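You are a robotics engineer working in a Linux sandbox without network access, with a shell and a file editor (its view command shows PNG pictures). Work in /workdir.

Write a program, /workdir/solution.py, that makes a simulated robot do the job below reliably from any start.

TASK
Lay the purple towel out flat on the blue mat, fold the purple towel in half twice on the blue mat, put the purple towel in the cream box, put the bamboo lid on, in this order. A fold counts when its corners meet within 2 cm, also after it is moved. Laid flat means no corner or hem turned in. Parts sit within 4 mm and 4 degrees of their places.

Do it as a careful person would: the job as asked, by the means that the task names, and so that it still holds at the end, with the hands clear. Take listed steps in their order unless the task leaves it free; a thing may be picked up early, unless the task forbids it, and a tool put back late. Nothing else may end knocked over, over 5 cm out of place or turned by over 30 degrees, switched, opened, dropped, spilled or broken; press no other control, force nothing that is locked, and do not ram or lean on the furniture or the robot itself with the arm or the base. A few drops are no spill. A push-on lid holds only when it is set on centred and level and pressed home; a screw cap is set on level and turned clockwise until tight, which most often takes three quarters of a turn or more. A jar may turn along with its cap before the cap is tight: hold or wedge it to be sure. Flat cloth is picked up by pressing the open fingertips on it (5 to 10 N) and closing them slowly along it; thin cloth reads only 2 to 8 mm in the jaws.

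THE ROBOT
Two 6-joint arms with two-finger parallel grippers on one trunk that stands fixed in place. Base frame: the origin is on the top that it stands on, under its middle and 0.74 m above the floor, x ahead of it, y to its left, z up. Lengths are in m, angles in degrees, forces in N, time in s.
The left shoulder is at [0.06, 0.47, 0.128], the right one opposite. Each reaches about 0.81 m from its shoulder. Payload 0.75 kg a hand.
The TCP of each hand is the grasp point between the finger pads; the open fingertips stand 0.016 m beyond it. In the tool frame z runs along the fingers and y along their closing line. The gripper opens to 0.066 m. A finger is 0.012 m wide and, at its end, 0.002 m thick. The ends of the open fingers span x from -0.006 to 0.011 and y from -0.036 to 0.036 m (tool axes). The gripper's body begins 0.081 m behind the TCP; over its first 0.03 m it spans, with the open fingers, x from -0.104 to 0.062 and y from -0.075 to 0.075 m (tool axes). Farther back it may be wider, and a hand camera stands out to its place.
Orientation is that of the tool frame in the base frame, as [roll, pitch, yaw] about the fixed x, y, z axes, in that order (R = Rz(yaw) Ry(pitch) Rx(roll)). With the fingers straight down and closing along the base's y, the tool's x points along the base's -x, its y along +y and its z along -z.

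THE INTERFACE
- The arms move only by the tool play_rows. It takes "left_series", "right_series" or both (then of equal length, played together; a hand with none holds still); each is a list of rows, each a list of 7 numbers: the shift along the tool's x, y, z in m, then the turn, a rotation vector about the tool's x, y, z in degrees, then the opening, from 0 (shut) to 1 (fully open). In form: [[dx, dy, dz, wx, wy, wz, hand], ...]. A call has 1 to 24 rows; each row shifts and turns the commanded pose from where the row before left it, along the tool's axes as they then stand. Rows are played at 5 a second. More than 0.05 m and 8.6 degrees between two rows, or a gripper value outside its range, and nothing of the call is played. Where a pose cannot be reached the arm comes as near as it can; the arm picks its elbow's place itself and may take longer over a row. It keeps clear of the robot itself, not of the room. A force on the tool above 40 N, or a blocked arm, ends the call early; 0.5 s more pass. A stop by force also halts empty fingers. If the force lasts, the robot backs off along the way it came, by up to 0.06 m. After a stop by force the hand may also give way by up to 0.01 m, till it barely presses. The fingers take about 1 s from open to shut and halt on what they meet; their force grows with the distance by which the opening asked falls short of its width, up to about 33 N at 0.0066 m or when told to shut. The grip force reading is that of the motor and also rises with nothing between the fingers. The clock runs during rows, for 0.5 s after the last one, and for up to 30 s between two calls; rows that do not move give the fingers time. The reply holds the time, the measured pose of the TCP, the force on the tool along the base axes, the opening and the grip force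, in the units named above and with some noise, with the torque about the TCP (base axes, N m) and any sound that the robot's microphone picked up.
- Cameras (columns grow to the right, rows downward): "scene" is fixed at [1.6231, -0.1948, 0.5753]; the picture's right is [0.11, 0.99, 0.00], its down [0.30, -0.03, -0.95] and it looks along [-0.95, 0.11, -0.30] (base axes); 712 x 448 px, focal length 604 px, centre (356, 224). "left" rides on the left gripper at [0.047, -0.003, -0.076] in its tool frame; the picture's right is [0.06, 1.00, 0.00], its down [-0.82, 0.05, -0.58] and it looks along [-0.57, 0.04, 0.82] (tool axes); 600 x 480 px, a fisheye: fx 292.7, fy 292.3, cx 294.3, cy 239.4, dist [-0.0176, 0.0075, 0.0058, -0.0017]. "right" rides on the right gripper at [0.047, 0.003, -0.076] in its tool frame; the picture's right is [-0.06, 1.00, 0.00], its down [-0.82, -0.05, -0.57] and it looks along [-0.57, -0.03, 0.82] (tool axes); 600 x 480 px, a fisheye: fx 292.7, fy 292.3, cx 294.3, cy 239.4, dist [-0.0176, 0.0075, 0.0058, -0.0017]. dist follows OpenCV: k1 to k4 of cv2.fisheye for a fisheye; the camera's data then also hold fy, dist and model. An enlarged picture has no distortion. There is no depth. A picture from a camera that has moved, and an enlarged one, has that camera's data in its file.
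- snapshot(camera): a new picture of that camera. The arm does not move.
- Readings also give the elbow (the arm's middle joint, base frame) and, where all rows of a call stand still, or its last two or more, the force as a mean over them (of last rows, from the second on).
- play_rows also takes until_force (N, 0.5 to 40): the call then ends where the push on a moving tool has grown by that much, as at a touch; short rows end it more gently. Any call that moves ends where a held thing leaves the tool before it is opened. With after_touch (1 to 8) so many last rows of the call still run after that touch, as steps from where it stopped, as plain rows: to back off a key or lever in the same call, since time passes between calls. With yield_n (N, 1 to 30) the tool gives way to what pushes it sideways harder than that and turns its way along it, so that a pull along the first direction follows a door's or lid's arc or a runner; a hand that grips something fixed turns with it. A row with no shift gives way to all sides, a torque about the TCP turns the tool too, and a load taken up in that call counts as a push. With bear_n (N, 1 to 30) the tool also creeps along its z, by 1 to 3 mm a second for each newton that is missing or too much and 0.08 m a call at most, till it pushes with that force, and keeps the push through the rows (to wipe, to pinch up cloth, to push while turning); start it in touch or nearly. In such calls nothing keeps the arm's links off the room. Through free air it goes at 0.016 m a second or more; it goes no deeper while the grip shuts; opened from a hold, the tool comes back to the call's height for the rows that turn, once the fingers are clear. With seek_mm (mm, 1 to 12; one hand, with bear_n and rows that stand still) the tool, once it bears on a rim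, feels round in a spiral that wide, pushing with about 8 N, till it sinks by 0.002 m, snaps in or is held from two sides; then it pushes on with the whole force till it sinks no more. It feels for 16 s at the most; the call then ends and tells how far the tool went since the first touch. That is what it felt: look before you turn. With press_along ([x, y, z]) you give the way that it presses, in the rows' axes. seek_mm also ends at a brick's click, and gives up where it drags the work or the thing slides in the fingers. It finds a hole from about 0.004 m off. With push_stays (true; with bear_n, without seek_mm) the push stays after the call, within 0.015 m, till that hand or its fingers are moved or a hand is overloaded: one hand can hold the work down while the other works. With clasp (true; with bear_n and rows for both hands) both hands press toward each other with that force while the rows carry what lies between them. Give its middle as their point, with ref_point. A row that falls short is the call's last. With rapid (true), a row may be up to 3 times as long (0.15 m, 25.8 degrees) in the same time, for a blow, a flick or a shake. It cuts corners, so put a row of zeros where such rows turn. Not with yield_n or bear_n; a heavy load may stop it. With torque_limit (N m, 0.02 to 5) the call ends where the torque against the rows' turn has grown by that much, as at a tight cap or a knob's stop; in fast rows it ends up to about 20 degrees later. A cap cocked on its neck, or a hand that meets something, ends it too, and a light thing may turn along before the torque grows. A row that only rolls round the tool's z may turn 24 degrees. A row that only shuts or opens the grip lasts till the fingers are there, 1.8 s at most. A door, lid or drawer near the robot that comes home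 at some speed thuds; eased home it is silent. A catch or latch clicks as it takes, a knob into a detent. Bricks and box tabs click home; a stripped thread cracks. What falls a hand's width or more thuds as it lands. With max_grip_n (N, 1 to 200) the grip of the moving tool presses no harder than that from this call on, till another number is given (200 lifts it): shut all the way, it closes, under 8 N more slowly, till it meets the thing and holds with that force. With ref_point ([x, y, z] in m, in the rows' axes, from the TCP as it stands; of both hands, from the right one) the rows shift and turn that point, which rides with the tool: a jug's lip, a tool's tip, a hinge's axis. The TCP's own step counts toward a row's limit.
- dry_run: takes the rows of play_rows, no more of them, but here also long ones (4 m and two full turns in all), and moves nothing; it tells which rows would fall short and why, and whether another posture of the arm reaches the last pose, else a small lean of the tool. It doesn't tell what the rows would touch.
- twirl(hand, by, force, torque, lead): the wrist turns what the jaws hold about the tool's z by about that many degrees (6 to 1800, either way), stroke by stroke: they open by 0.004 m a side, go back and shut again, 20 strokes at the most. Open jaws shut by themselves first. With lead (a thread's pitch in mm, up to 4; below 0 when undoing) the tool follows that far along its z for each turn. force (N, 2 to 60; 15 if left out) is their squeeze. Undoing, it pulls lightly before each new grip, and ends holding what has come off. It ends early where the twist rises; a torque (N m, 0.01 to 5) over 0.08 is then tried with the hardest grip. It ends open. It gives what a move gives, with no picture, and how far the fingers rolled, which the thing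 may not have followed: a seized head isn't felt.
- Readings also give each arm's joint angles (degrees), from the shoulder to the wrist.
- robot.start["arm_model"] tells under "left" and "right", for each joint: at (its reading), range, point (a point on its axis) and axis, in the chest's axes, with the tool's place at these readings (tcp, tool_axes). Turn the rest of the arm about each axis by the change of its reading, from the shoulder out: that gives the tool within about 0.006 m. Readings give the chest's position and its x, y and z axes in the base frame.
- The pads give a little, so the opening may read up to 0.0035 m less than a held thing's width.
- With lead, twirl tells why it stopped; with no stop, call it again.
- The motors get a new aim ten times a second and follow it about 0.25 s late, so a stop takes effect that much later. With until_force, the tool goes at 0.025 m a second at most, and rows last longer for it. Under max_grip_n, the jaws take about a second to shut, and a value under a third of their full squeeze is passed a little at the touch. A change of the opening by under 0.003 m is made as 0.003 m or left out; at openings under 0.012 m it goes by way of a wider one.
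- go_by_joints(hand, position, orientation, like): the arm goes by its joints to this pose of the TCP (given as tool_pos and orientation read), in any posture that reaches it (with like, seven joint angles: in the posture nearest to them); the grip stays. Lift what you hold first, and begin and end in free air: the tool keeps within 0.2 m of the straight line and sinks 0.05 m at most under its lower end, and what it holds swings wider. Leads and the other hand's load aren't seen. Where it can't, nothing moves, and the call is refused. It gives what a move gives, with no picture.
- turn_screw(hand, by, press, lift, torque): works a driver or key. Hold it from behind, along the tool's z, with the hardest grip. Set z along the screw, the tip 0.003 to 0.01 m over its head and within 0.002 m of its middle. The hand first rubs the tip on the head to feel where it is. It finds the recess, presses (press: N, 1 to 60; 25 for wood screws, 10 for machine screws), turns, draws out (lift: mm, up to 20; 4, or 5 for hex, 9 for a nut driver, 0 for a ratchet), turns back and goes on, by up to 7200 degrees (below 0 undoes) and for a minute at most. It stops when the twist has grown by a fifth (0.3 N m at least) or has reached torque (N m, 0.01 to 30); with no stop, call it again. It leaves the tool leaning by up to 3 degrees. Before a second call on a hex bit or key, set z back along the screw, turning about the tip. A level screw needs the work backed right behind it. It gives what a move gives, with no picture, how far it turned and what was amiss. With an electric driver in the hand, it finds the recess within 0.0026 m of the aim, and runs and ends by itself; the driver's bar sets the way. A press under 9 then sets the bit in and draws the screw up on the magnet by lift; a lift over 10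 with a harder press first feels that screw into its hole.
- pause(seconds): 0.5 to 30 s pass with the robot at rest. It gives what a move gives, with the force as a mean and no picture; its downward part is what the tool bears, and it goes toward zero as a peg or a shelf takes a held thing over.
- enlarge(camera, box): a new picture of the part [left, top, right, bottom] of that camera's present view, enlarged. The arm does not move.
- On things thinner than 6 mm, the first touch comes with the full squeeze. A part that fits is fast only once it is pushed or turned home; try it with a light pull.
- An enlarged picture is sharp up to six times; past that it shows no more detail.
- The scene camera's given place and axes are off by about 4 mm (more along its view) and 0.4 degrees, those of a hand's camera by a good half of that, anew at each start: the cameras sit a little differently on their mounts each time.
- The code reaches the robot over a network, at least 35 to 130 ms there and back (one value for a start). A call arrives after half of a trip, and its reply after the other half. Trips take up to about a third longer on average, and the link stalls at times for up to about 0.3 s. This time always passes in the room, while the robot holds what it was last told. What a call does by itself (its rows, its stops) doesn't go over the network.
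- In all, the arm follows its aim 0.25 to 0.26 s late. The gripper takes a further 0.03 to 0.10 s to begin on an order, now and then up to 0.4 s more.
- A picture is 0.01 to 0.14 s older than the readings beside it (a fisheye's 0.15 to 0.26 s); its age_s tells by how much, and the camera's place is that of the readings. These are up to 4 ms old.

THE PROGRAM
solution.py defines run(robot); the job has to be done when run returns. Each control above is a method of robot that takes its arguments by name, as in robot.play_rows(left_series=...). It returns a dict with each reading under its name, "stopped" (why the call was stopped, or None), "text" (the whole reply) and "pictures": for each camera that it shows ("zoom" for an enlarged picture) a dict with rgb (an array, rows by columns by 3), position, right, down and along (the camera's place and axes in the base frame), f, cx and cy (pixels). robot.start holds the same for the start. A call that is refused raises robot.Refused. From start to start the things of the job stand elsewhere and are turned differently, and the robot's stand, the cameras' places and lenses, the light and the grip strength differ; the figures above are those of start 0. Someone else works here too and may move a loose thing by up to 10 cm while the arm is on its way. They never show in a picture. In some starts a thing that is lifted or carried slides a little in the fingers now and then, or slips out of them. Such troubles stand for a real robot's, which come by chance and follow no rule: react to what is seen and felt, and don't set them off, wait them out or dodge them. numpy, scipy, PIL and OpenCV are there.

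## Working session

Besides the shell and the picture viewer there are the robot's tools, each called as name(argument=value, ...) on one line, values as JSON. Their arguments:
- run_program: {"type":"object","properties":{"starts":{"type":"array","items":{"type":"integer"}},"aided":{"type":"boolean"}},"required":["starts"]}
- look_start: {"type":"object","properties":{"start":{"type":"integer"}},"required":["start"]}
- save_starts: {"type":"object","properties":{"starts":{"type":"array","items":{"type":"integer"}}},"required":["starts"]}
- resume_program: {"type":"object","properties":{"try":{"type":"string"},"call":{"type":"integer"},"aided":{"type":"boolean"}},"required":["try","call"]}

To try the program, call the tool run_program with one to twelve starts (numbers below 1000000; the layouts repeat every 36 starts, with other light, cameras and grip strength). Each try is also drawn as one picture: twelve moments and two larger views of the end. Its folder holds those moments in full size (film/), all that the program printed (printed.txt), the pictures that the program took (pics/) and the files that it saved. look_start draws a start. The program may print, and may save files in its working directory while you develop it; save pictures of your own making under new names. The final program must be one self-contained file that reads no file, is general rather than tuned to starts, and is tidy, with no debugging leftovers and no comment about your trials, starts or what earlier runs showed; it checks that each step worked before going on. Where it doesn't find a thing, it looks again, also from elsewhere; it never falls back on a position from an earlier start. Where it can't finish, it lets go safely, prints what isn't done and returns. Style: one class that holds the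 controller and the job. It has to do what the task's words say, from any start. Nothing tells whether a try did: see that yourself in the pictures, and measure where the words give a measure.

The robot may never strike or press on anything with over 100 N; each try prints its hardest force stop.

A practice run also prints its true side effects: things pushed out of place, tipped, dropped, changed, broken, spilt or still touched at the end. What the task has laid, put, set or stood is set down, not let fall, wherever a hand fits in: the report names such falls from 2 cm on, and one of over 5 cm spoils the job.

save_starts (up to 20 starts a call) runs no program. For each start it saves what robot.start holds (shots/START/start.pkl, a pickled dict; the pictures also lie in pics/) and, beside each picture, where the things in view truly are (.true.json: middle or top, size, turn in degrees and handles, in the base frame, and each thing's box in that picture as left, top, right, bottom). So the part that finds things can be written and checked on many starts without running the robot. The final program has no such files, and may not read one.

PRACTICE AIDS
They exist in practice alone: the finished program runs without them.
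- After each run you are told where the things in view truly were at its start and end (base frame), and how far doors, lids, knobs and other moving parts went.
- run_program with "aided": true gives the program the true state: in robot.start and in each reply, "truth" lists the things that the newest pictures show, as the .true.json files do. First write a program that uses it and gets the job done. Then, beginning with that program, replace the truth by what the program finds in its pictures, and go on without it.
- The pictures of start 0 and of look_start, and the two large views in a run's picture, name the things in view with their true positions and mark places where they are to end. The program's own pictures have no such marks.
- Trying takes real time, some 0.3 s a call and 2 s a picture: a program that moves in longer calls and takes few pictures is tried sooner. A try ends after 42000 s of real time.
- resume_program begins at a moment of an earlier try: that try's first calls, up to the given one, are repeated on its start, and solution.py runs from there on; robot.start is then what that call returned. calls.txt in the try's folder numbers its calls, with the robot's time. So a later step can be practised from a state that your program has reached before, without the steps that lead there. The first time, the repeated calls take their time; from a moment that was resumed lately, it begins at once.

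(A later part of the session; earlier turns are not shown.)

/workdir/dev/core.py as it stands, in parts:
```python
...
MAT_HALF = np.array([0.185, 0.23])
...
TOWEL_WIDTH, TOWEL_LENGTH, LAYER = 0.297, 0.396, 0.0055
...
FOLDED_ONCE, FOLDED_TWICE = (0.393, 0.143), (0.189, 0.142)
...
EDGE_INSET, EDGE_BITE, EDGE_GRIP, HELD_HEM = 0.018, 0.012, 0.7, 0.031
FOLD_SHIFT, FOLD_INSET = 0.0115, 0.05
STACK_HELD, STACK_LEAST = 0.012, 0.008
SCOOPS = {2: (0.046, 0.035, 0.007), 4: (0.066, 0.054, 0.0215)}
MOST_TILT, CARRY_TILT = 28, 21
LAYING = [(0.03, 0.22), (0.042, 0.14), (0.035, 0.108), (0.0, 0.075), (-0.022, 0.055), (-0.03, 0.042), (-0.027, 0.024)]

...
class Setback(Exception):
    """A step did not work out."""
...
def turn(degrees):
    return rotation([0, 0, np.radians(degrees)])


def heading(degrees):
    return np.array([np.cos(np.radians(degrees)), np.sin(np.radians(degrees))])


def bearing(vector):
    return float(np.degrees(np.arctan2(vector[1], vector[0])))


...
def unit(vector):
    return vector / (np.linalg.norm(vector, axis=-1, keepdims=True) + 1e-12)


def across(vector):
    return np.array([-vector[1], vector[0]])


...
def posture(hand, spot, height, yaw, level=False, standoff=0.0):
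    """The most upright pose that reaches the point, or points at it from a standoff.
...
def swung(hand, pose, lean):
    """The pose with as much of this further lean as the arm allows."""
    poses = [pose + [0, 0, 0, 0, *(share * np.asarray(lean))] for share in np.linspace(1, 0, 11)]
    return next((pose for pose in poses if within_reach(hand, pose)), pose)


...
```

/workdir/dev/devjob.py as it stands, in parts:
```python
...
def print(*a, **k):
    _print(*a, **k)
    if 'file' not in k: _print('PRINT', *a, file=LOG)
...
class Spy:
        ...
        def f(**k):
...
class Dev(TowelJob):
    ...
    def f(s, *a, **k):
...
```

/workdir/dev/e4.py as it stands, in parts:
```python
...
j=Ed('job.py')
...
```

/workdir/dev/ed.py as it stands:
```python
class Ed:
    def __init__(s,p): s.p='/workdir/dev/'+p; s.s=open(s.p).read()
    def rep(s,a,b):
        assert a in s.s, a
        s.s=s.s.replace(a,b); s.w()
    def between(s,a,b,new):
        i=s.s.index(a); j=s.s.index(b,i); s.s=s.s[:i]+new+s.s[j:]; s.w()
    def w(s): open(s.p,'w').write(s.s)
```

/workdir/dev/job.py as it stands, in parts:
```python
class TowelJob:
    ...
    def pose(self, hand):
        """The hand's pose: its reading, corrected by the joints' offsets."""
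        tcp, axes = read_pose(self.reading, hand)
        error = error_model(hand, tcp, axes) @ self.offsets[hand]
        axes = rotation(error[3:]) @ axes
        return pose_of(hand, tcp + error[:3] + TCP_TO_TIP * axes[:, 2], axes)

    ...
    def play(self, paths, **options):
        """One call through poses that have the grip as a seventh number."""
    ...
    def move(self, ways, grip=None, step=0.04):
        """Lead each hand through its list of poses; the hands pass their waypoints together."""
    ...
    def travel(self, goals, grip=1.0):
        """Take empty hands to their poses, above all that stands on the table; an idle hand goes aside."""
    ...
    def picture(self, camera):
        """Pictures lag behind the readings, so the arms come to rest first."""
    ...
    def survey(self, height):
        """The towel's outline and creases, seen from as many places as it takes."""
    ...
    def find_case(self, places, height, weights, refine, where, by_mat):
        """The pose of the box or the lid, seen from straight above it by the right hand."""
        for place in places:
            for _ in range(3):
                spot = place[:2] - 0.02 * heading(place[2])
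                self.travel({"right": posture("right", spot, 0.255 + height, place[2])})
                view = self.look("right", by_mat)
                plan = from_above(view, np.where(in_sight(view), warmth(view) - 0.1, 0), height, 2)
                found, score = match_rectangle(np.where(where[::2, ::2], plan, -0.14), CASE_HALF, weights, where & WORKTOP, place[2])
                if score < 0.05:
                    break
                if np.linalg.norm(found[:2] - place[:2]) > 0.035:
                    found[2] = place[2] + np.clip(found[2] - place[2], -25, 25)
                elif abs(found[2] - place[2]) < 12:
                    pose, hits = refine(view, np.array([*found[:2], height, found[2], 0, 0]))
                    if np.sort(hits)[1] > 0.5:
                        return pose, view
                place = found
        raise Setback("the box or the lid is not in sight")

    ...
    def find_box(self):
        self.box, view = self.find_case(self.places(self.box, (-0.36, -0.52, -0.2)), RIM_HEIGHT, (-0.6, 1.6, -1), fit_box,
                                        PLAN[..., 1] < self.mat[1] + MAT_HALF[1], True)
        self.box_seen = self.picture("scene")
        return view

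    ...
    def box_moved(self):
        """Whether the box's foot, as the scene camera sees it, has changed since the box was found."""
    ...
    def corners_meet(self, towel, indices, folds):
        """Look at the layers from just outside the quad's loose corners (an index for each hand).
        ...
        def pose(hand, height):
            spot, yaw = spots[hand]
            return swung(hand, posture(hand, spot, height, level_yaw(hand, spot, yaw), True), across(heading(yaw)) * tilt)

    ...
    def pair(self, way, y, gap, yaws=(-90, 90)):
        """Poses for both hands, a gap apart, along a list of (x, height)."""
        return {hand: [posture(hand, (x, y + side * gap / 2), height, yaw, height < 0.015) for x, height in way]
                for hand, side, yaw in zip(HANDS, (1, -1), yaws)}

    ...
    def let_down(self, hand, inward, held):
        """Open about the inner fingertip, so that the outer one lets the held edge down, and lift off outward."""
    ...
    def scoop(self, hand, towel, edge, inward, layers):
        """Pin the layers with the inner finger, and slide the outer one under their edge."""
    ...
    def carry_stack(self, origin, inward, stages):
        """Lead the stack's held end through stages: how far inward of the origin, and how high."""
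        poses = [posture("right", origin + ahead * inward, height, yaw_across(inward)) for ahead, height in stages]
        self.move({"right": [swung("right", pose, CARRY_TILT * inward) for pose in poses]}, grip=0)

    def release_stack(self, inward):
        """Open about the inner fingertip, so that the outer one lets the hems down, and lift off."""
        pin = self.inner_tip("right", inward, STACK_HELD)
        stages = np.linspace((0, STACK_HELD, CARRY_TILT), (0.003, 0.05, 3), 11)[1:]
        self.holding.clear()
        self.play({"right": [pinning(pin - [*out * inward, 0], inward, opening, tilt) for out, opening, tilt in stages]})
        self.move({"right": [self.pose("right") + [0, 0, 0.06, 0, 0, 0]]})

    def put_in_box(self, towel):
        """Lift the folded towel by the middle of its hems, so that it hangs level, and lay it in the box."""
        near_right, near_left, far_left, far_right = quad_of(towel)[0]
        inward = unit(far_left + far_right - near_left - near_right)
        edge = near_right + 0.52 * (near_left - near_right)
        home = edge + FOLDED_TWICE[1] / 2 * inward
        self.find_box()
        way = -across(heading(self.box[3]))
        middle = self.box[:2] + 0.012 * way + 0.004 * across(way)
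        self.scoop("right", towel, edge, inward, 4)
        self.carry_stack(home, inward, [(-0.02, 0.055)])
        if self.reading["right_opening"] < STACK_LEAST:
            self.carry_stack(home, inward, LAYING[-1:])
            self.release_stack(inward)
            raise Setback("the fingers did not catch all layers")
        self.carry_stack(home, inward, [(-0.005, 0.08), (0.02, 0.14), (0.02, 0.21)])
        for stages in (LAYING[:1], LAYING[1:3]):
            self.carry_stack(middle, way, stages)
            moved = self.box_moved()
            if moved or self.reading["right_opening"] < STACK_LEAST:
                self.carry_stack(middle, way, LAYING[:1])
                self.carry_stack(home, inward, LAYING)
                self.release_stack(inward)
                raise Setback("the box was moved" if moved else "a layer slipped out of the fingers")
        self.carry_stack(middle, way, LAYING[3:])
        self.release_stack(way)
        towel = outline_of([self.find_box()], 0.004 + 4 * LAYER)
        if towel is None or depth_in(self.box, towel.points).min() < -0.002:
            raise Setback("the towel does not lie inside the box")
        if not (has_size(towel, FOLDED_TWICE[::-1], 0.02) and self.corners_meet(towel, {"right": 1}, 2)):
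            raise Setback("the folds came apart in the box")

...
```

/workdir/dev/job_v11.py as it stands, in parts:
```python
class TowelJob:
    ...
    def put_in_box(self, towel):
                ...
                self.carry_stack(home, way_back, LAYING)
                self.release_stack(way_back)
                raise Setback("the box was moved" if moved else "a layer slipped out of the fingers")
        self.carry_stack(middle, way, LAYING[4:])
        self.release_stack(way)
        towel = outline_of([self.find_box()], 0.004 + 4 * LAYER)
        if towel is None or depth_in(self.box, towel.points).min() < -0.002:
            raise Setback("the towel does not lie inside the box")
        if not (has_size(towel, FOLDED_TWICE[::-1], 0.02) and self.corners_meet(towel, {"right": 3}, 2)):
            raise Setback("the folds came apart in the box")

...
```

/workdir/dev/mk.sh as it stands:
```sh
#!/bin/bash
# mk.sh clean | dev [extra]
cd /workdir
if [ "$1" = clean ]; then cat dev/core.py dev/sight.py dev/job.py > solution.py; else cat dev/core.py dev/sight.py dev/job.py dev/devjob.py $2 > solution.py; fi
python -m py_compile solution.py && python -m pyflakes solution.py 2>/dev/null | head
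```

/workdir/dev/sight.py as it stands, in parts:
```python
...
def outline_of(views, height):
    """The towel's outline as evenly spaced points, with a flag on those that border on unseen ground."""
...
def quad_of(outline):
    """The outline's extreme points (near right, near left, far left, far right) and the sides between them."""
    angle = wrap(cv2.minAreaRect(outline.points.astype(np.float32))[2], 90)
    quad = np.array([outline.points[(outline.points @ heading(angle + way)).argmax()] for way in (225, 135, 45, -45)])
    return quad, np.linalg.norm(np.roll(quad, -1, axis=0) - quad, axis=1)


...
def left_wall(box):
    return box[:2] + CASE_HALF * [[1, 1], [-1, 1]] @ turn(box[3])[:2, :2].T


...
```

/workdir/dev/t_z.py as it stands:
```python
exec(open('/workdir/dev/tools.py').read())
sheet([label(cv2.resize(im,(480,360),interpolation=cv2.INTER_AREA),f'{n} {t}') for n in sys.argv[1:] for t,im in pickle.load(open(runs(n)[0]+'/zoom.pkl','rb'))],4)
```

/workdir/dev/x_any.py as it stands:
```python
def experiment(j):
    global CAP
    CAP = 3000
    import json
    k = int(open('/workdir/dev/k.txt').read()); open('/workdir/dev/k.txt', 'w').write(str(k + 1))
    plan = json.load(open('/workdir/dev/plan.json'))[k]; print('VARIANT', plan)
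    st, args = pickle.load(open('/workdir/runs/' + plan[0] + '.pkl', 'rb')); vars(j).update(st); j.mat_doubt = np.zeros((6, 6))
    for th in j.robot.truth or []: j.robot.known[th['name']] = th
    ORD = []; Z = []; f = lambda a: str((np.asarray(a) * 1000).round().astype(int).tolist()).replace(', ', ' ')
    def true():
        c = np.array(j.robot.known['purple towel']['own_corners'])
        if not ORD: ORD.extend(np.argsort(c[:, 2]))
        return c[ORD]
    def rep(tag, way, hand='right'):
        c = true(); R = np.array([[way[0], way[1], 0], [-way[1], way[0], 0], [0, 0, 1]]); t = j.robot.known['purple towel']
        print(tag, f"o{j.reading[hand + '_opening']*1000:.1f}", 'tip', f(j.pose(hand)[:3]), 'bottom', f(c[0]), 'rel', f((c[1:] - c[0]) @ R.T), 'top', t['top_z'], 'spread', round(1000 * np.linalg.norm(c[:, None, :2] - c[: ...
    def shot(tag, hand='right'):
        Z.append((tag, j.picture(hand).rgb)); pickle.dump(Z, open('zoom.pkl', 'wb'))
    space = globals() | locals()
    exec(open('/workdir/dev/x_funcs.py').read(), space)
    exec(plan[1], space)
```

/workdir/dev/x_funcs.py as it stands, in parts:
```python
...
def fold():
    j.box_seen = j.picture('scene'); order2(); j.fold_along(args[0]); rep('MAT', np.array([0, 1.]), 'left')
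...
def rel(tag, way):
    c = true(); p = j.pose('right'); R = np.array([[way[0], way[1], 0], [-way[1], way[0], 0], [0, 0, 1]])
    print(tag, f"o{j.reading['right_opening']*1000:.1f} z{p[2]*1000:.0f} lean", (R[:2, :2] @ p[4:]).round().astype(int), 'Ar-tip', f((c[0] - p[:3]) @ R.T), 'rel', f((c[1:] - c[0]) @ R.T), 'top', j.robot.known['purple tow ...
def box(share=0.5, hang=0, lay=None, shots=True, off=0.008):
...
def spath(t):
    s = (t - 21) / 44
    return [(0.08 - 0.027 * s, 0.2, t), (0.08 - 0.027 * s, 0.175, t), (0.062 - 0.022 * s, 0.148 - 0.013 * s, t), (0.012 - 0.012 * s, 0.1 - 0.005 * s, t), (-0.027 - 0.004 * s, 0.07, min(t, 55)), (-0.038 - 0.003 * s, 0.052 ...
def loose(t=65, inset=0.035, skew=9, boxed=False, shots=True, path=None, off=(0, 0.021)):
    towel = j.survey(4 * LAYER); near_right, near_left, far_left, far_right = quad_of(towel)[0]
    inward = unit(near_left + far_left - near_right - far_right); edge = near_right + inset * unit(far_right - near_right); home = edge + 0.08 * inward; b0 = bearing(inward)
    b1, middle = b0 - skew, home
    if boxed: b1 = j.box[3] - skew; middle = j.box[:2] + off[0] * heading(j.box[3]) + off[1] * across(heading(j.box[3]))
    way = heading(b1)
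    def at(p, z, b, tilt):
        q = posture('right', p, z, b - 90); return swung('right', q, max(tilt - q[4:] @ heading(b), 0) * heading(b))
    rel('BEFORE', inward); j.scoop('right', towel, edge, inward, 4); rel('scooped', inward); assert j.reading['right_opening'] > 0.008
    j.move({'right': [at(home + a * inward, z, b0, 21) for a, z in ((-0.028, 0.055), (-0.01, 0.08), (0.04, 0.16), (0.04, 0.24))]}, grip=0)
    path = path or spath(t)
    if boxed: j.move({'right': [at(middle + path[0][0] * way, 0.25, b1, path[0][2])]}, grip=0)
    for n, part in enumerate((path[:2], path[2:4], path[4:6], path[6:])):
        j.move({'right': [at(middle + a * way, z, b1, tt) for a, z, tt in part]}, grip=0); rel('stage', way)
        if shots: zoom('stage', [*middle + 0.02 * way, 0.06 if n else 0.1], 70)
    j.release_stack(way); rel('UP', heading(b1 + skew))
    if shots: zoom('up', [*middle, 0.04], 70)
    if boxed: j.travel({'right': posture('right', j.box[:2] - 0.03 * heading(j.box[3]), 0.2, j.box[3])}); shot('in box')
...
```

View /workdir/view/a.png

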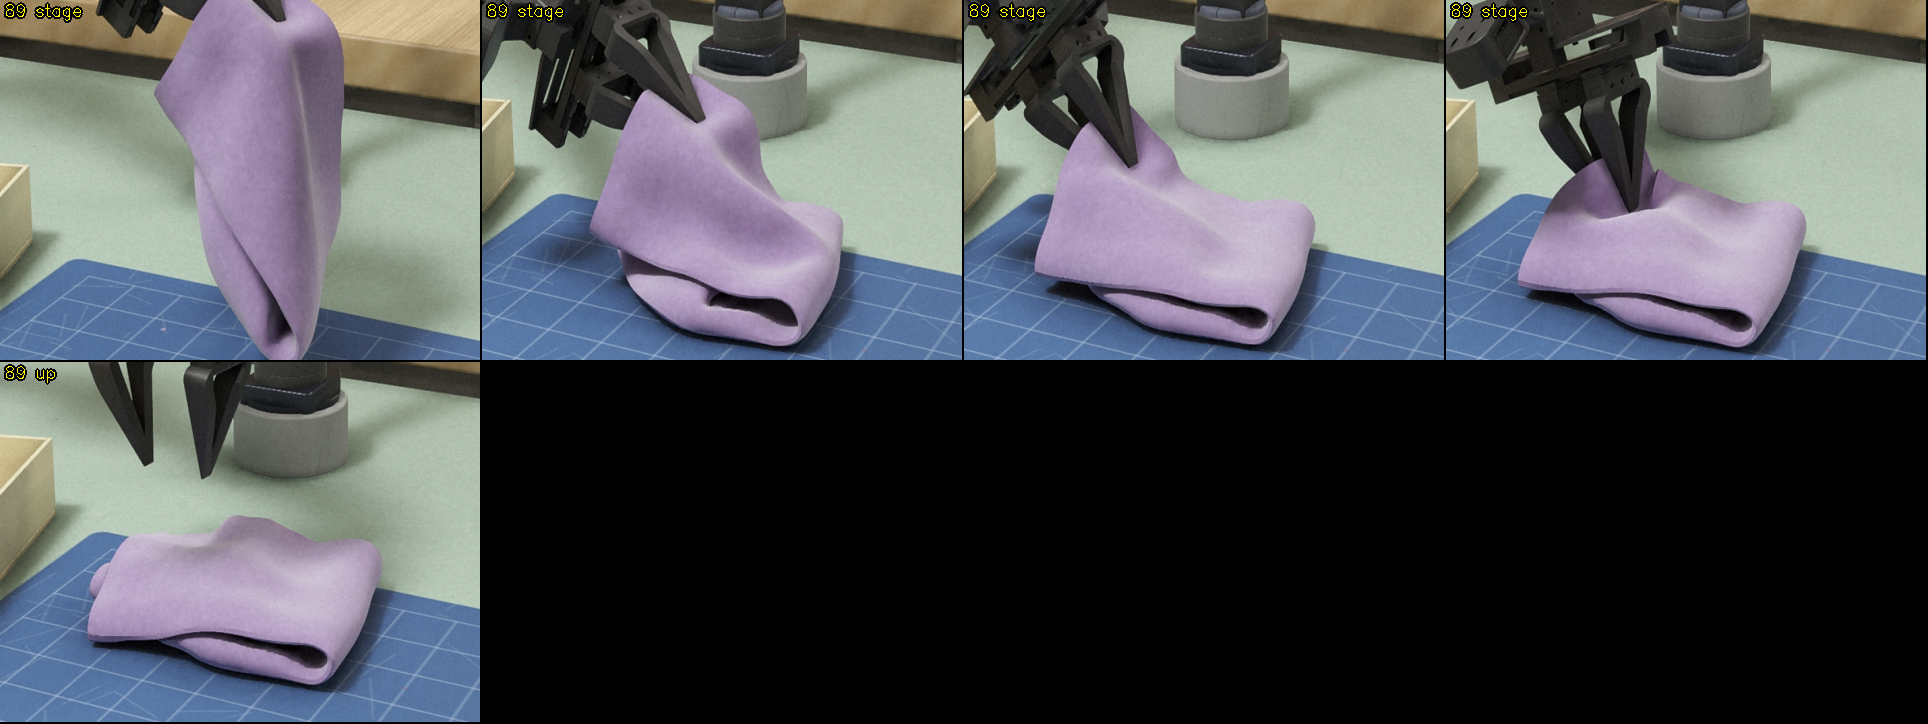

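```bash
cd /workdir/runs/089_start52; ls states; sed -n '125,130p;150,162p' calls.txt | cut -c1-150; grep -n "STEP" log.txt | head
```

```text
18_survey.pkl
1_fold_along.pkl
1_scoop.pkl
25_scoop.pkl
48_release_stack.pkl
52_survey.pkl
58_scoop.pkl
73_release_stack.pkl
75_survey.pkl
82_scoop.pkl
97_release_stack.pkl
125 173.1 s pause
126 173.2 s snapshot
127 173.4 s snapshot
128 173.6 s snapshot
129 176.4 s play_rows
130 177.6 s pause
150 213.7 s pause
151 213.8 s snapshot
152 214.1 s snapshot
153 216.6 s play_rows
154 219.2 s play_rows
155 220.3 s pause
156 220.4 s snapshot
157 221.4 s play_rows
158 222.2 s play_rows
159 223.0 s play_rows
160 224.4 s play_rows
161 228.4 s play_rows
162 230.6 s play_rows
3:STEP fold_along at #1 t173.4 v1
4:STEP scoop at #1 t173.4 v1
21:STEP survey at #18 t205.9 v3
28:STEP scoop at #25 t213.7 v6
48:STEP release_stack at #48 t242.7 v7
52:STEP survey at #52 t247.6 v7
59:STEP scoop at #58 t253.4 v10
79:STEP release_stack at #73 t276.3 v11
83:STEP survey at #75 t279.9 v11
90:STEP scoop at #82 t286.9 v14
```

```bash
cd /workdir/dev; cat >> x_funcs.py <<'EOF'
def dpath(t=21, drag=0.03, z=0.02):
    return [(a + 0.01, h, tt) for a, h, tt in spath(t)] + [(-0.025 - drag * s, z, 21) for s in (0.33, 0.67, 1)]
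def go(): j.box_seen = j.picture('scene')
EOF
python - <<'EOF'
exec(open('ed.py').read())
e=Ed('x_funcs.py')
e.rep("(path[:2], path[2:4], path[4:6], path[6:])):\n","(path[:2], path[2:4], path[4:7], path[7:])):\n        if not part: continue\n")
EOF
cat > plan.json <<'EOF'
[["089_start52/states/18_survey", "go(); loose(path=dpath()); loose(path=dpath(), boxed=True, shots=False)"]]
EOF
echo 0 > k.txt
```

```text
(no output)
```

resume_program(try="089_start52", call=145, aided=true)

```text
start 52: the program ran to its end; ended at 287 s after 62 calls; force stops 0; side effects: none; picture: runs/090_start52/film.png
truly, at the start (base frame, m): purple towel middle [0.318, 0.486, 0.02], its own corners [[0.311, 0.407, 0.003], [0.44, 0.487, 0.009], [0.238, 0.565, 0.003], [0.274, 0.401, 0.003]], 32% lying open; blue mat top [0.385, 0.155, 0.0], turned 90.0 degrees; cream box top [0.332, -0.167, 0.005], turned 106.0 degrees; cream box middle [0.332, -0.167, 0.028], turned 106.0 degrees; bamboo lid middle [0.333, -0.438, 0.017], turned 92.0 degrees
truly, at the end (base frame, m): purple towel middle [0.328, -0.181, 0.021], its own corners [[0.227, -0.149, 0.017], [0.227, -0.149, 0.031], [0.232, -0.158, 0.044], [0.22, -0.147, 0.01]], 24% lying open; blue mat top [0.385, 0.155, 0.0], turned 90.0 degrees; cream box top [0.334, -0.185, 0.005], turned 104.0 degrees; cream box middle [0.334, -0.185, 0.028], turned 104.0 degrees; bamboo lid middle [0.333, -0.438, 0.017], turned 92.0 degrees; lamp tube board middle [0.245, -0.26, -0.183], turned 90.0 degrees
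VARIANT ['089_start52/states/18_survey', 'go(); loose(path=dpath()); loose(path=dpath(), boxed=True, shots=False)']
BEFORE o65.9 z323 lean [ 6 -2] Ar-tip [72 -19 -320] rel [[-9 -2 6] [-11 1 12] [2 -8 18]] top 0.028 spread 16
scooped o14.6 z10 lean [28  0] Ar-tip [-10 34 -4] rel [[-4 -3 0] [-16 -3 13] [-7 -8 41]] top 0.048 spread 16
stage o12.9 z196 lean [41 -8] Ar-tip [-7 30 -15] rel [[-5 -3 1] [-16 1 12] [-19 -1 44]] top 0.229 spread 19
stage o12.5 z83 lean [20 -3] Ar-tip [-13 31 -9] rel [[-5 -3 2] [-8 1 17] [2 -5 48]] top 0.122 spread 11
stage o12.5 z40 lean [22  0] Ar-tip [-13 31 -9] rel [[-5 -3 2] [-9 1 17] [0 -6 48]] top 0.079 spread 11
stage o12.9 z17 lean [22  0] Ar-tip [-14 30 -11] rel [[-5 -2 4] [-7 2 20] [2 -6 51]] top 0.057 spread 12
UP o49.8 z63 lean [1 0] Ar-tip [-13 32 -60] rel [[-13 -2 0] [-16 -5 5] [-7 -10 17]] top 0.037 spread 17
BEFORE o65.7 z327 lean [ 3 -2] Ar-tip [52 -31 -324] rel [[-13 0 0] [-17 -3 5] [-8 -9 18]] top 0.037 spread 17
scooped o15.0 z15 lean [28  0] Ar-tip [-18 34 -12] rel [[-2 -7 4] [-7 -10 7] [-7 -1 57]] top 0.06 spread 13
stage o13.1 z177 lean [21  0] Ar-tip [-30 31 -25] rel [[13 -2 13] [8 -5 16] [5 -6 71]] top 0.223 spread 13
stage o13.1 z98 lean [20  0] Ar-tip [-28 32 -25] rel [[12 -2 13] [7 -6 17] [5 -6 71]] top 0.144 spread 12
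stage o13.1 z34 lean [22  1] Ar-tip [-24 37 -26] rel [[8 -7 12] [2 -9 17] [-2 -11 68]] top 0.078 spread 11
stage o13.5 z21 lean [18  0] Ar-tip [-18 40 -12] rel [[2 -10 4] [-5 -13 5] [-4 -14 56]] top 0.067 spread 14
UP o49.8 z65 lean [15 -4] Ar-tip [-41 37 -55] rel [[10 -4 13] [33 -8 67] [35 -18 67]] top 0.077 spread 39
```

```bash
cd /workdir/dev; python t_z.py 90
```

```text
(no output)
```

View /workdir/view/a.png

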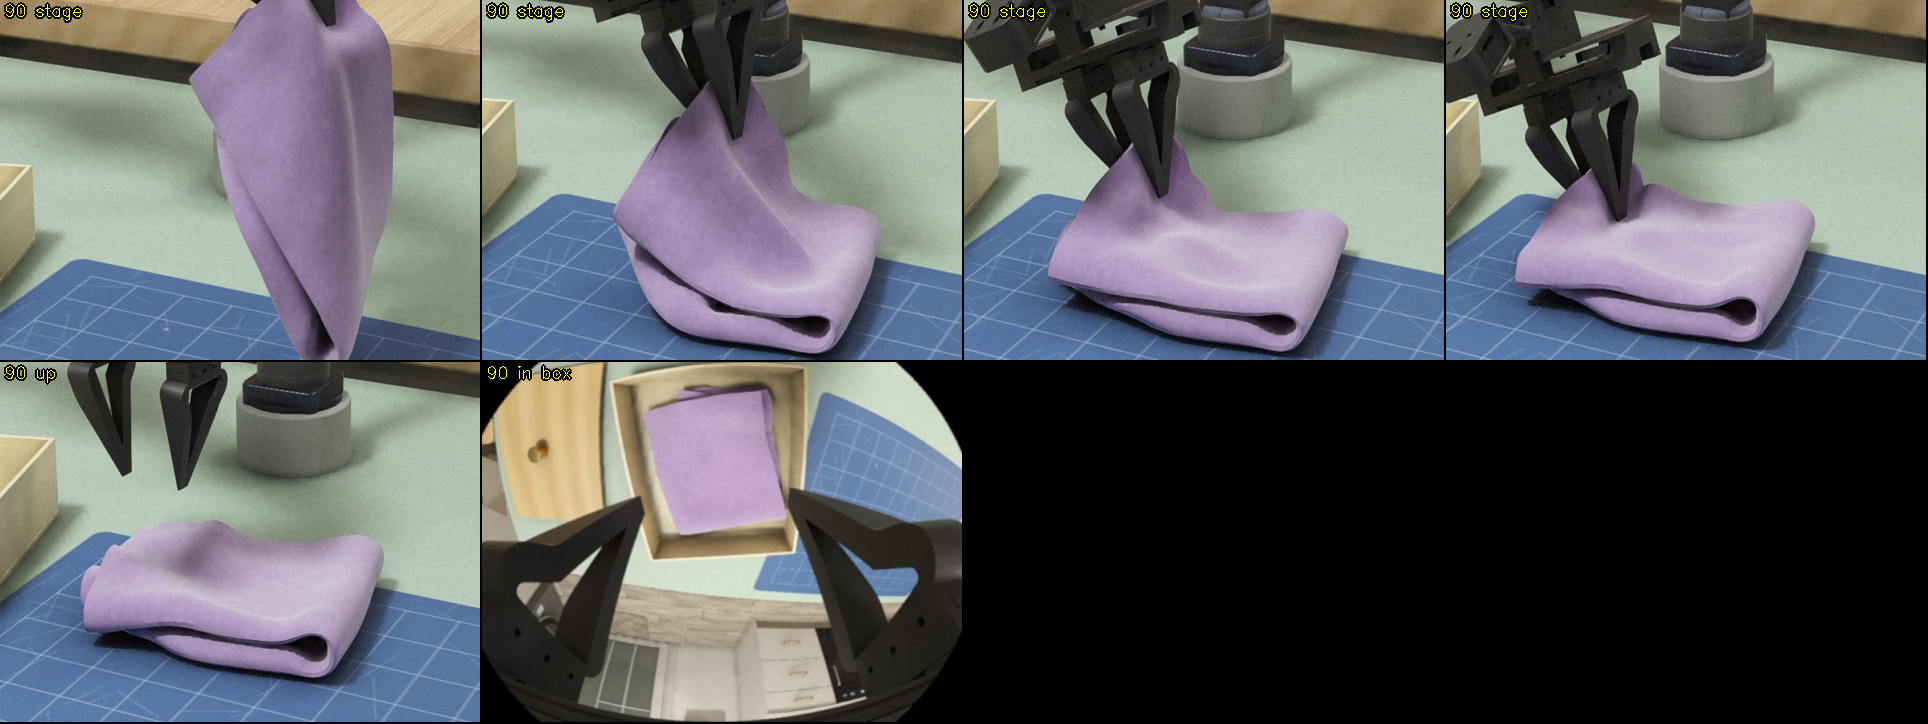

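```bash
cd /workdir/dev; cp job.py job_v12.py; cp core.py core_v12.py; cp sight.py sight_v12.py; diff job_v11.py job.py | sed -n 1,60p; diff sight_v11.py sight.py
```

```text
347c347,348
<         self.travel({hand: posture(hand, quad[index] + [0.032, -0.015] @ unit(sides[hand]), 0.095 + top, bearing(sides[hand][0]))
---
>         ahead = {hand: unit(pair[pair[:, 0].argmax()]) for hand, pair in sides.items()}
>         self.travel({hand: posture(hand, quad[index] - 0.015 * unit(sides[hand]).sum(0) + 0.047 * ahead[hand], 0.095 + top, bearing(ahead[hand]))
447c448
<         spots = np.linspace(towel.points[(towel.points @ [1 if boxed else -1, -1]).argmax()], middle, 12)
---
>         spots = np.linspace(towel.points[(towel.points @ [-1, 1 if boxed else -1]).argmax()], middle, 12)
553,555c554,555
<         start = near_left + FOLD_INSET * unit(far_left - near_left) + EDGE_BITE * along
<         self.pinch(towel, {"left": (start, yaw)}, EDGE_GRIP, 2, -6)
<         corner = near_right - 0.018 * along
---
>         self.scoop("left", towel, near_left + FOLD_INSET * unit(far_left - near_left), along, 2)
>         start, corner = self.pose("left")[:2], near_right
558c558
<                             for share, height in ((0.12, 0.06), (0.3, 0.11), (0.62, 0.12))]})
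---
>                             for share, height in ((0.02, 0.035), (0.1, 0.065), (0.3, 0.11), (0.62, 0.12))]}, grip=0)
563,564c563
<         self.let_down("left", -along, 0.006, 0)
<         self.slide_clear(corner + (FOLDED_TWICE[1] * outward - FOLDED_TWICE[0] * along) / 2, yaw)
---
>         self.let_down("left", -along, 0.006)
566,576c565
<     def slide_clear(self, middle, yaw):
<         """Slide the folded towel under the open fingertips, so that the right hand has room beside the box."""
<         right = max(left_wall(self.box)[:, 1].max() + STACK_ROOM, self.mat[1] - MAT_HALF[1] + 0.03)
<         shift = np.maximum([self.mat[0] - 0.09, right + FOLDED_TWICE[0] / 2] - middle, 0)
<         if np.linalg.norm(shift) > 0.008:
<             self.move({"left": [posture("left", middle, height, yaw) for height in (0.06, 3 * LAYER)]}, grip=1.0)
<             here = self.pose("left")
<             self.play({"left": [[*here + [*share * shift, 0, 0, 0, 0], 1] for share in [0] * 3 + [*np.linspace(0, 1, 9)]]}, bear_n=3)
<             self.move({"left": [self.pose("left") + [0, 0, 0.05, 0, 0, 0]]})
< 
<     def inner_tip(self, hand, opening):
---
>     def inner_tip(self, hand, inward, opening):
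578c567,568
<         return here[:3] + opening / 2 * axes_of(here)[:, 1]
---
>         closing = axes_of(here)[:, 1]
>         return here[:3] + opening / 2 * closing * np.sign(closing[:2] @ inward)
580c570
<     def let_down(self, hand, inward, held, tilt):
---
>     def let_down(self, hand, inward, held):
582,583c572,573
<         pin, opening = self.inner_tip(hand, held), held + 0.033
<         stages = np.linspace((held, self.pose(hand)[4:] @ inward), (opening, tilt), 11)[1:]
---
>         pin, opening = self.inner_tip(hand, inward, held), held + 0.033
>         stages = np.linspace((held, self.pose(hand)[4:] @ inward), (opening, 0), 11)[1:]
586,587c576,577
<         pin = self.inner_tip(hand, opening)
<         self.play({hand: [pinning(pin + [*-out * inward, rise], inward, opening + 0.6 * out, tilt * (1 - 30 * out))
---
>         pin = self.inner_tip(hand, inward, opening)
>         self.play({hand: [pinning(pin + [*-out * inward, rise], inward, opening + 0.6 * out, 0)
```

```bash
cd /workdir/dev; python - <<'EOF'
exec(open('ed.py').read())
c=Ed('core.py')
c.rep("""FOLD_SHIFT, FOLD_INSET = 0.0115, 0.05
STACK_HELD, STACK_LEAST = 0.012, 0.008
""","""FOLD_SHIFT, FOLD_INSET, STACK_INSET, STACK_SKEW = 0.0115, 0.05, 0.043, 10
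STACK_ROOM, STACK_HELD, STACK_LEAST = 0.07, 0.012, 0.008
""")
c.between("LAYING = ","\n\nCASE_HALF","""LAYING = [(0.07, 0.25), (0.075, 0.19), (0.082, 0.17), (0.071, 0.148), (0.022, 0.1), (-0.017, 0.068), (-0.028, 0.052),
          (-0.026, 0.024), (-0.035, 0.02), (-0.044, 0.02), (-0.053, 0.02)]""")
e=Ed('job.py')
e.rep("[-1, 1 if boxed else -1]","[1 if boxed else -1, -1]")
e.rep("""        ahead = {hand: unit(pair[pair[:, 0].argmax()]) for hand, pair in sides.items()}
        self.travel({hand: posture(hand, quad[index] - 0.015 * unit(sides[hand]).sum(0) + 0.047 * ahead[hand], 0.095 + top, bearing(ahead[hand]))
""","""        self.travel({hand: posture(hand, quad[index] + [0.032, -0.015] @ unit(sides[hand]), 0.095 + top, bearing(sides[hand][0]))
""")
e.rep("""        self.let_down("left", -along, 0.006)
""","""        self.let_down("left", -along, 0.006)
        self.slide_clear(corner + (FOLDED_TWICE[1] * outward - FOLDED_TWICE[0] * along) / 2, yaw)

    def slide_clear(self, middle, yaw):
        \"\"\"Slide the folded towel under the open fingertips, so that the right hand has room beside the box.\"\"\"
        right = max(left_wall(self.box)[:, 1].max() + STACK_ROOM, self.mat[1] - MAT_HALF[1] + 0.03)
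        shift = np.maximum([self.mat[0] - 0.09, right + FOLDED_TWICE[0] / 2] - middle, 0)
        if np.linalg.norm(shift) > 0.008:
            self.move({"left": [posture("left", middle, height, yaw) for height in (0.06, 3 * LAYER)]}, grip=1.0)
            here = self.pose("left")
            self.play({"left": [[*here + [*share * shift, 0, 0, 0, 0], 1] for share in [0] * 3 + [*np.linspace(0, 1, 9)]]}, bear_n=3)
            self.move({"left": [self.pose("left") + [0, 0, 0.05, 0, 0, 0]]})
""")
e.rep("[swung(\"right\", pose, CARRY_TILT * inward) for pose in poses]","[swung(\"right\", pose, (CARRY_TILT - pose[4:] @ inward) * inward) for pose in poses]")
e.between("    def put_in_box","        towel = outline_of([self.find_box()]",'''    def put_in_box(self, towel):
        """Lift the folded towel by its loose corners, which hang it a little askew, and lay it in the box.

        Laying rolls the crease, so that the top half comes short; a last short drag rolls it back."""
        near_right, near_left, far_left, far_right = quad_of(towel)[0]
        inward = unit(near_left + far_left - near_right - far_right)
        edge = near_right + STACK_INSET * unit(far_right - near_right)
        home = edge + 0.097 * inward
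        self.find_box()
        way, way_back = -heading(self.box[3] - STACK_SKEW), heading(bearing(inward) - STACK_SKEW)
        middle = self.box[:2] - 0.017 * across(heading(self.box[3]))
        self.scoop("right", towel, edge, inward, 4)
        self.carry_stack(home, inward, [(-0.045, 0.055)])
        if self.reading["right_opening"] < STACK_LEAST:
            self.carry_stack(home, inward, LAYING[-1:])
            self.release_stack(inward)
            raise Setback("the fingers did not catch all layers")
        self.carry_stack(home, inward, [(-0.027, 0.08), (0.023, 0.16), (0.023, 0.25)])
        for stages in (LAYING[:2], LAYING[2:5]):
            self.carry_stack(middle, way, stages)
            moved = self.box_moved()
            if moved or self.reading["right_opening"] < STACK_LEAST:
                self.carry_stack(middle, way, LAYING[:1])
                self.carry_stack(home, way_back, LAYING)
                self.release_stack(way_back)
                raise Setback("the box was moved" if moved else "a layer slipped out of the fingers")
        self.carry_stack(middle, way, LAYING[5:])
        self.release_stack(way)
''')
e.rep('self.corners_meet(towel, {"right": 1}, 2)','self.corners_meet(towel, {"right": 3}, 2)')
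EOF
cat >> x_funcs.py <<'EOF'
def real():
    towel = j.survey(4 * LAYER); rel('BEFORE', np.array([0, 1.])); print('quad', f(quad_of(towel)[0]))
    try: j.put_in_box(towel); print('OK')
    except Setback as e: print('SETBACK', e)
    rel('BOXED', -heading(j.box[3])); v = [v for v in j.views if v['step'] == 'find_box' and v['name'] == 'right'][-1]; Z.append(('box', v['rgb'])); Z.append(('last', j.views[-1]['rgb'])); pickle.dump(Z, open('zoom.pkl', 'wb'))
    print('Ar in box', f((true()[0][:2] - j.box[:2]) @ turn(j.box[3])[:2, :2]))
EOF
cat > plan.json <<'EOF'
[["089_start52/states/18_survey", "real()"], ["059_start40/states/104_fold_along", "fold(); real()"]]
EOF
echo 0 > k.txt; ./mk.sh dev dev/x_any.py
```

```text
(no output)
```

resume_program(try="089_start52", call=145, aided=true)

```text
start 52: the program ran to its end; ended at 258 s after 37 calls; force stops 0; side effects: none; picture: runs/091_start52/film.png
truly, at the start (base frame, m): purple towel middle [0.318, 0.486, 0.02], its own corners [[0.311, 0.407, 0.003], [0.44, 0.487, 0.009], [0.238, 0.565, 0.003], [0.274, 0.401, 0.003]], 32% lying open; blue mat top [0.385, 0.155, 0.0], turned 90.0 degrees; cream box top [0.332, -0.167, 0.005], turned 106.0 degrees; cream box middle [0.332, -0.167, 0.028], turned 106.0 degrees; bamboo lid middle [0.333, -0.438, 0.017], turned 92.0 degrees
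truly, at the end (base frame, m): purple towel middle [0.349, -0.19, 0.017], its own corners [[0.45, -0.242, 0.013], [0.451, -0.241, 0.019], [0.441, -0.234, 0.026], [0.462, -0.234, 0.011]], 26% lying open; blue mat top [0.385, 0.155, 0.0], turned 90.0 degrees; cream box top [0.339, -0.184, 0.005], turned 104.0 degrees; cream box middle [0.339, -0.184, 0.028], turned 104.0 degrees; bamboo lid middle [0.333, -0.438, 0.017], turned 92.0 degrees; lamp tube board middle [0.245, -0.26, -0.183], turned 90.0 degrees
VARIANT ['089_start52/states/18_survey', 'real()']
BEFORE o65.9 z323 lean [ 6 -2] Ar-tip [72 -17 -320] rel [[-9 -2 6] [-11 1 12] [2 -8 18]] top 0.028 spread 16
quad [[232 4] [224 193] [369 196] [372 11]]
SETBACK the folds came apart in the box
BOXED o65.9 z126 lean [-1  0] Ar-tip [4 39 -115] rel [[14 5 2] [12 4 8] [20 -5 15]] top 0.035 spread 21
Ar in box [108 -79]
```

resume_program(try="059_start40", call=104, aided=true)

```text
start 40: the program ran to its end; ended at 222 s after 55 calls; force stops 0; side effects: none; picture: runs/092_start40/film.png
truly, at the start (base frame, m): purple towel middle [0.405, 0.376, 0.025], its own corners [[0.391, 0.3, 0.003], [0.507, 0.388, 0.012], [0.3, 0.451, 0.003], [0.422, 0.284, 0.046]], 21% lying open; blue mat top [0.385, 0.055, 0.0], turned 90.0 degrees; cream box top [0.357, -0.284, 0.005], turned 78.0 degrees; cream box middle [0.357, -0.284, 0.028], turned 78.0 degrees; bamboo lid middle [0.386, -0.536, 0.017], turned 90.0 degrees; mirror pan middle [0.319, 0.25, -0.172], turned 90.0 degrees; lamp cover board middle [0.245, 0.25, -0.187], turned 90.0 degrees; tube lamp body middle [0.245, -0.055, -0.144], turned 90.0 degrees
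truly, at the end (base frame, m): purple towel middle [0.362, -0.294, 0.018], its own corners [[0.439, -0.383, 0.011], [0.44, -0.379, 0.017], [0.434, -0.368, 0.028], [0.435, -0.375, 0.008]], 27% lying open; blue mat top [0.385, 0.055, 0.0], turned 90.0 degrees; cream box top [0.36, -0.284, 0.005], turned 78.0 degrees; cream box middle [0.36, -0.284, 0.028], turned 78.0 degrees; bamboo lid middle [0.386, -0.536, 0.017], turned 90.0 degrees; plug-in lamp tube middle [0.292, -0.355, -0.177], turned 90.0 degrees; plug-in lamp tube middle [0.292, -0.3, -0.177], turned 90.0 degrees; plug-in lamp tube middle [0.292, -0.41, -0.177], turned 90.0 degrees; plug-in lamp tube middle [0.292, -0.465, -0.177], turned 90.0 degrees; lamp tube board middle [0.245, -0.36, -0.183], turned 90.0 degrees
VARIANT ['059_start40/states/104_fold_along', 'fold(); real()']
MAT o66.0 tip [296 4 43] bottom [208 -77 4] rel [[-12 1 6] [-7 5 10] [1 -6 18]] top 0.029 spread 15
BEFORE o66.0 z325 lean [0 0] Ar-tip [49 11 -321] rel [[-12 1 6] [-7 5 10] [1 -6 18]] top 0.029 spread 15
quad [[213 -77] [231 113] [368 102] [355 -84]]
OK
BOXED o65.6 z125 lean [-1 -1] Ar-tip [17 40 -117] rel [[-6 7 3] [-6 3 9] [2 -7 20]] top 0.039 spread 16
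Ar in box [88 -75]
```

```bash
cd /workdir/dev; python t_z.py 91 92
```

```text
(no output)
```

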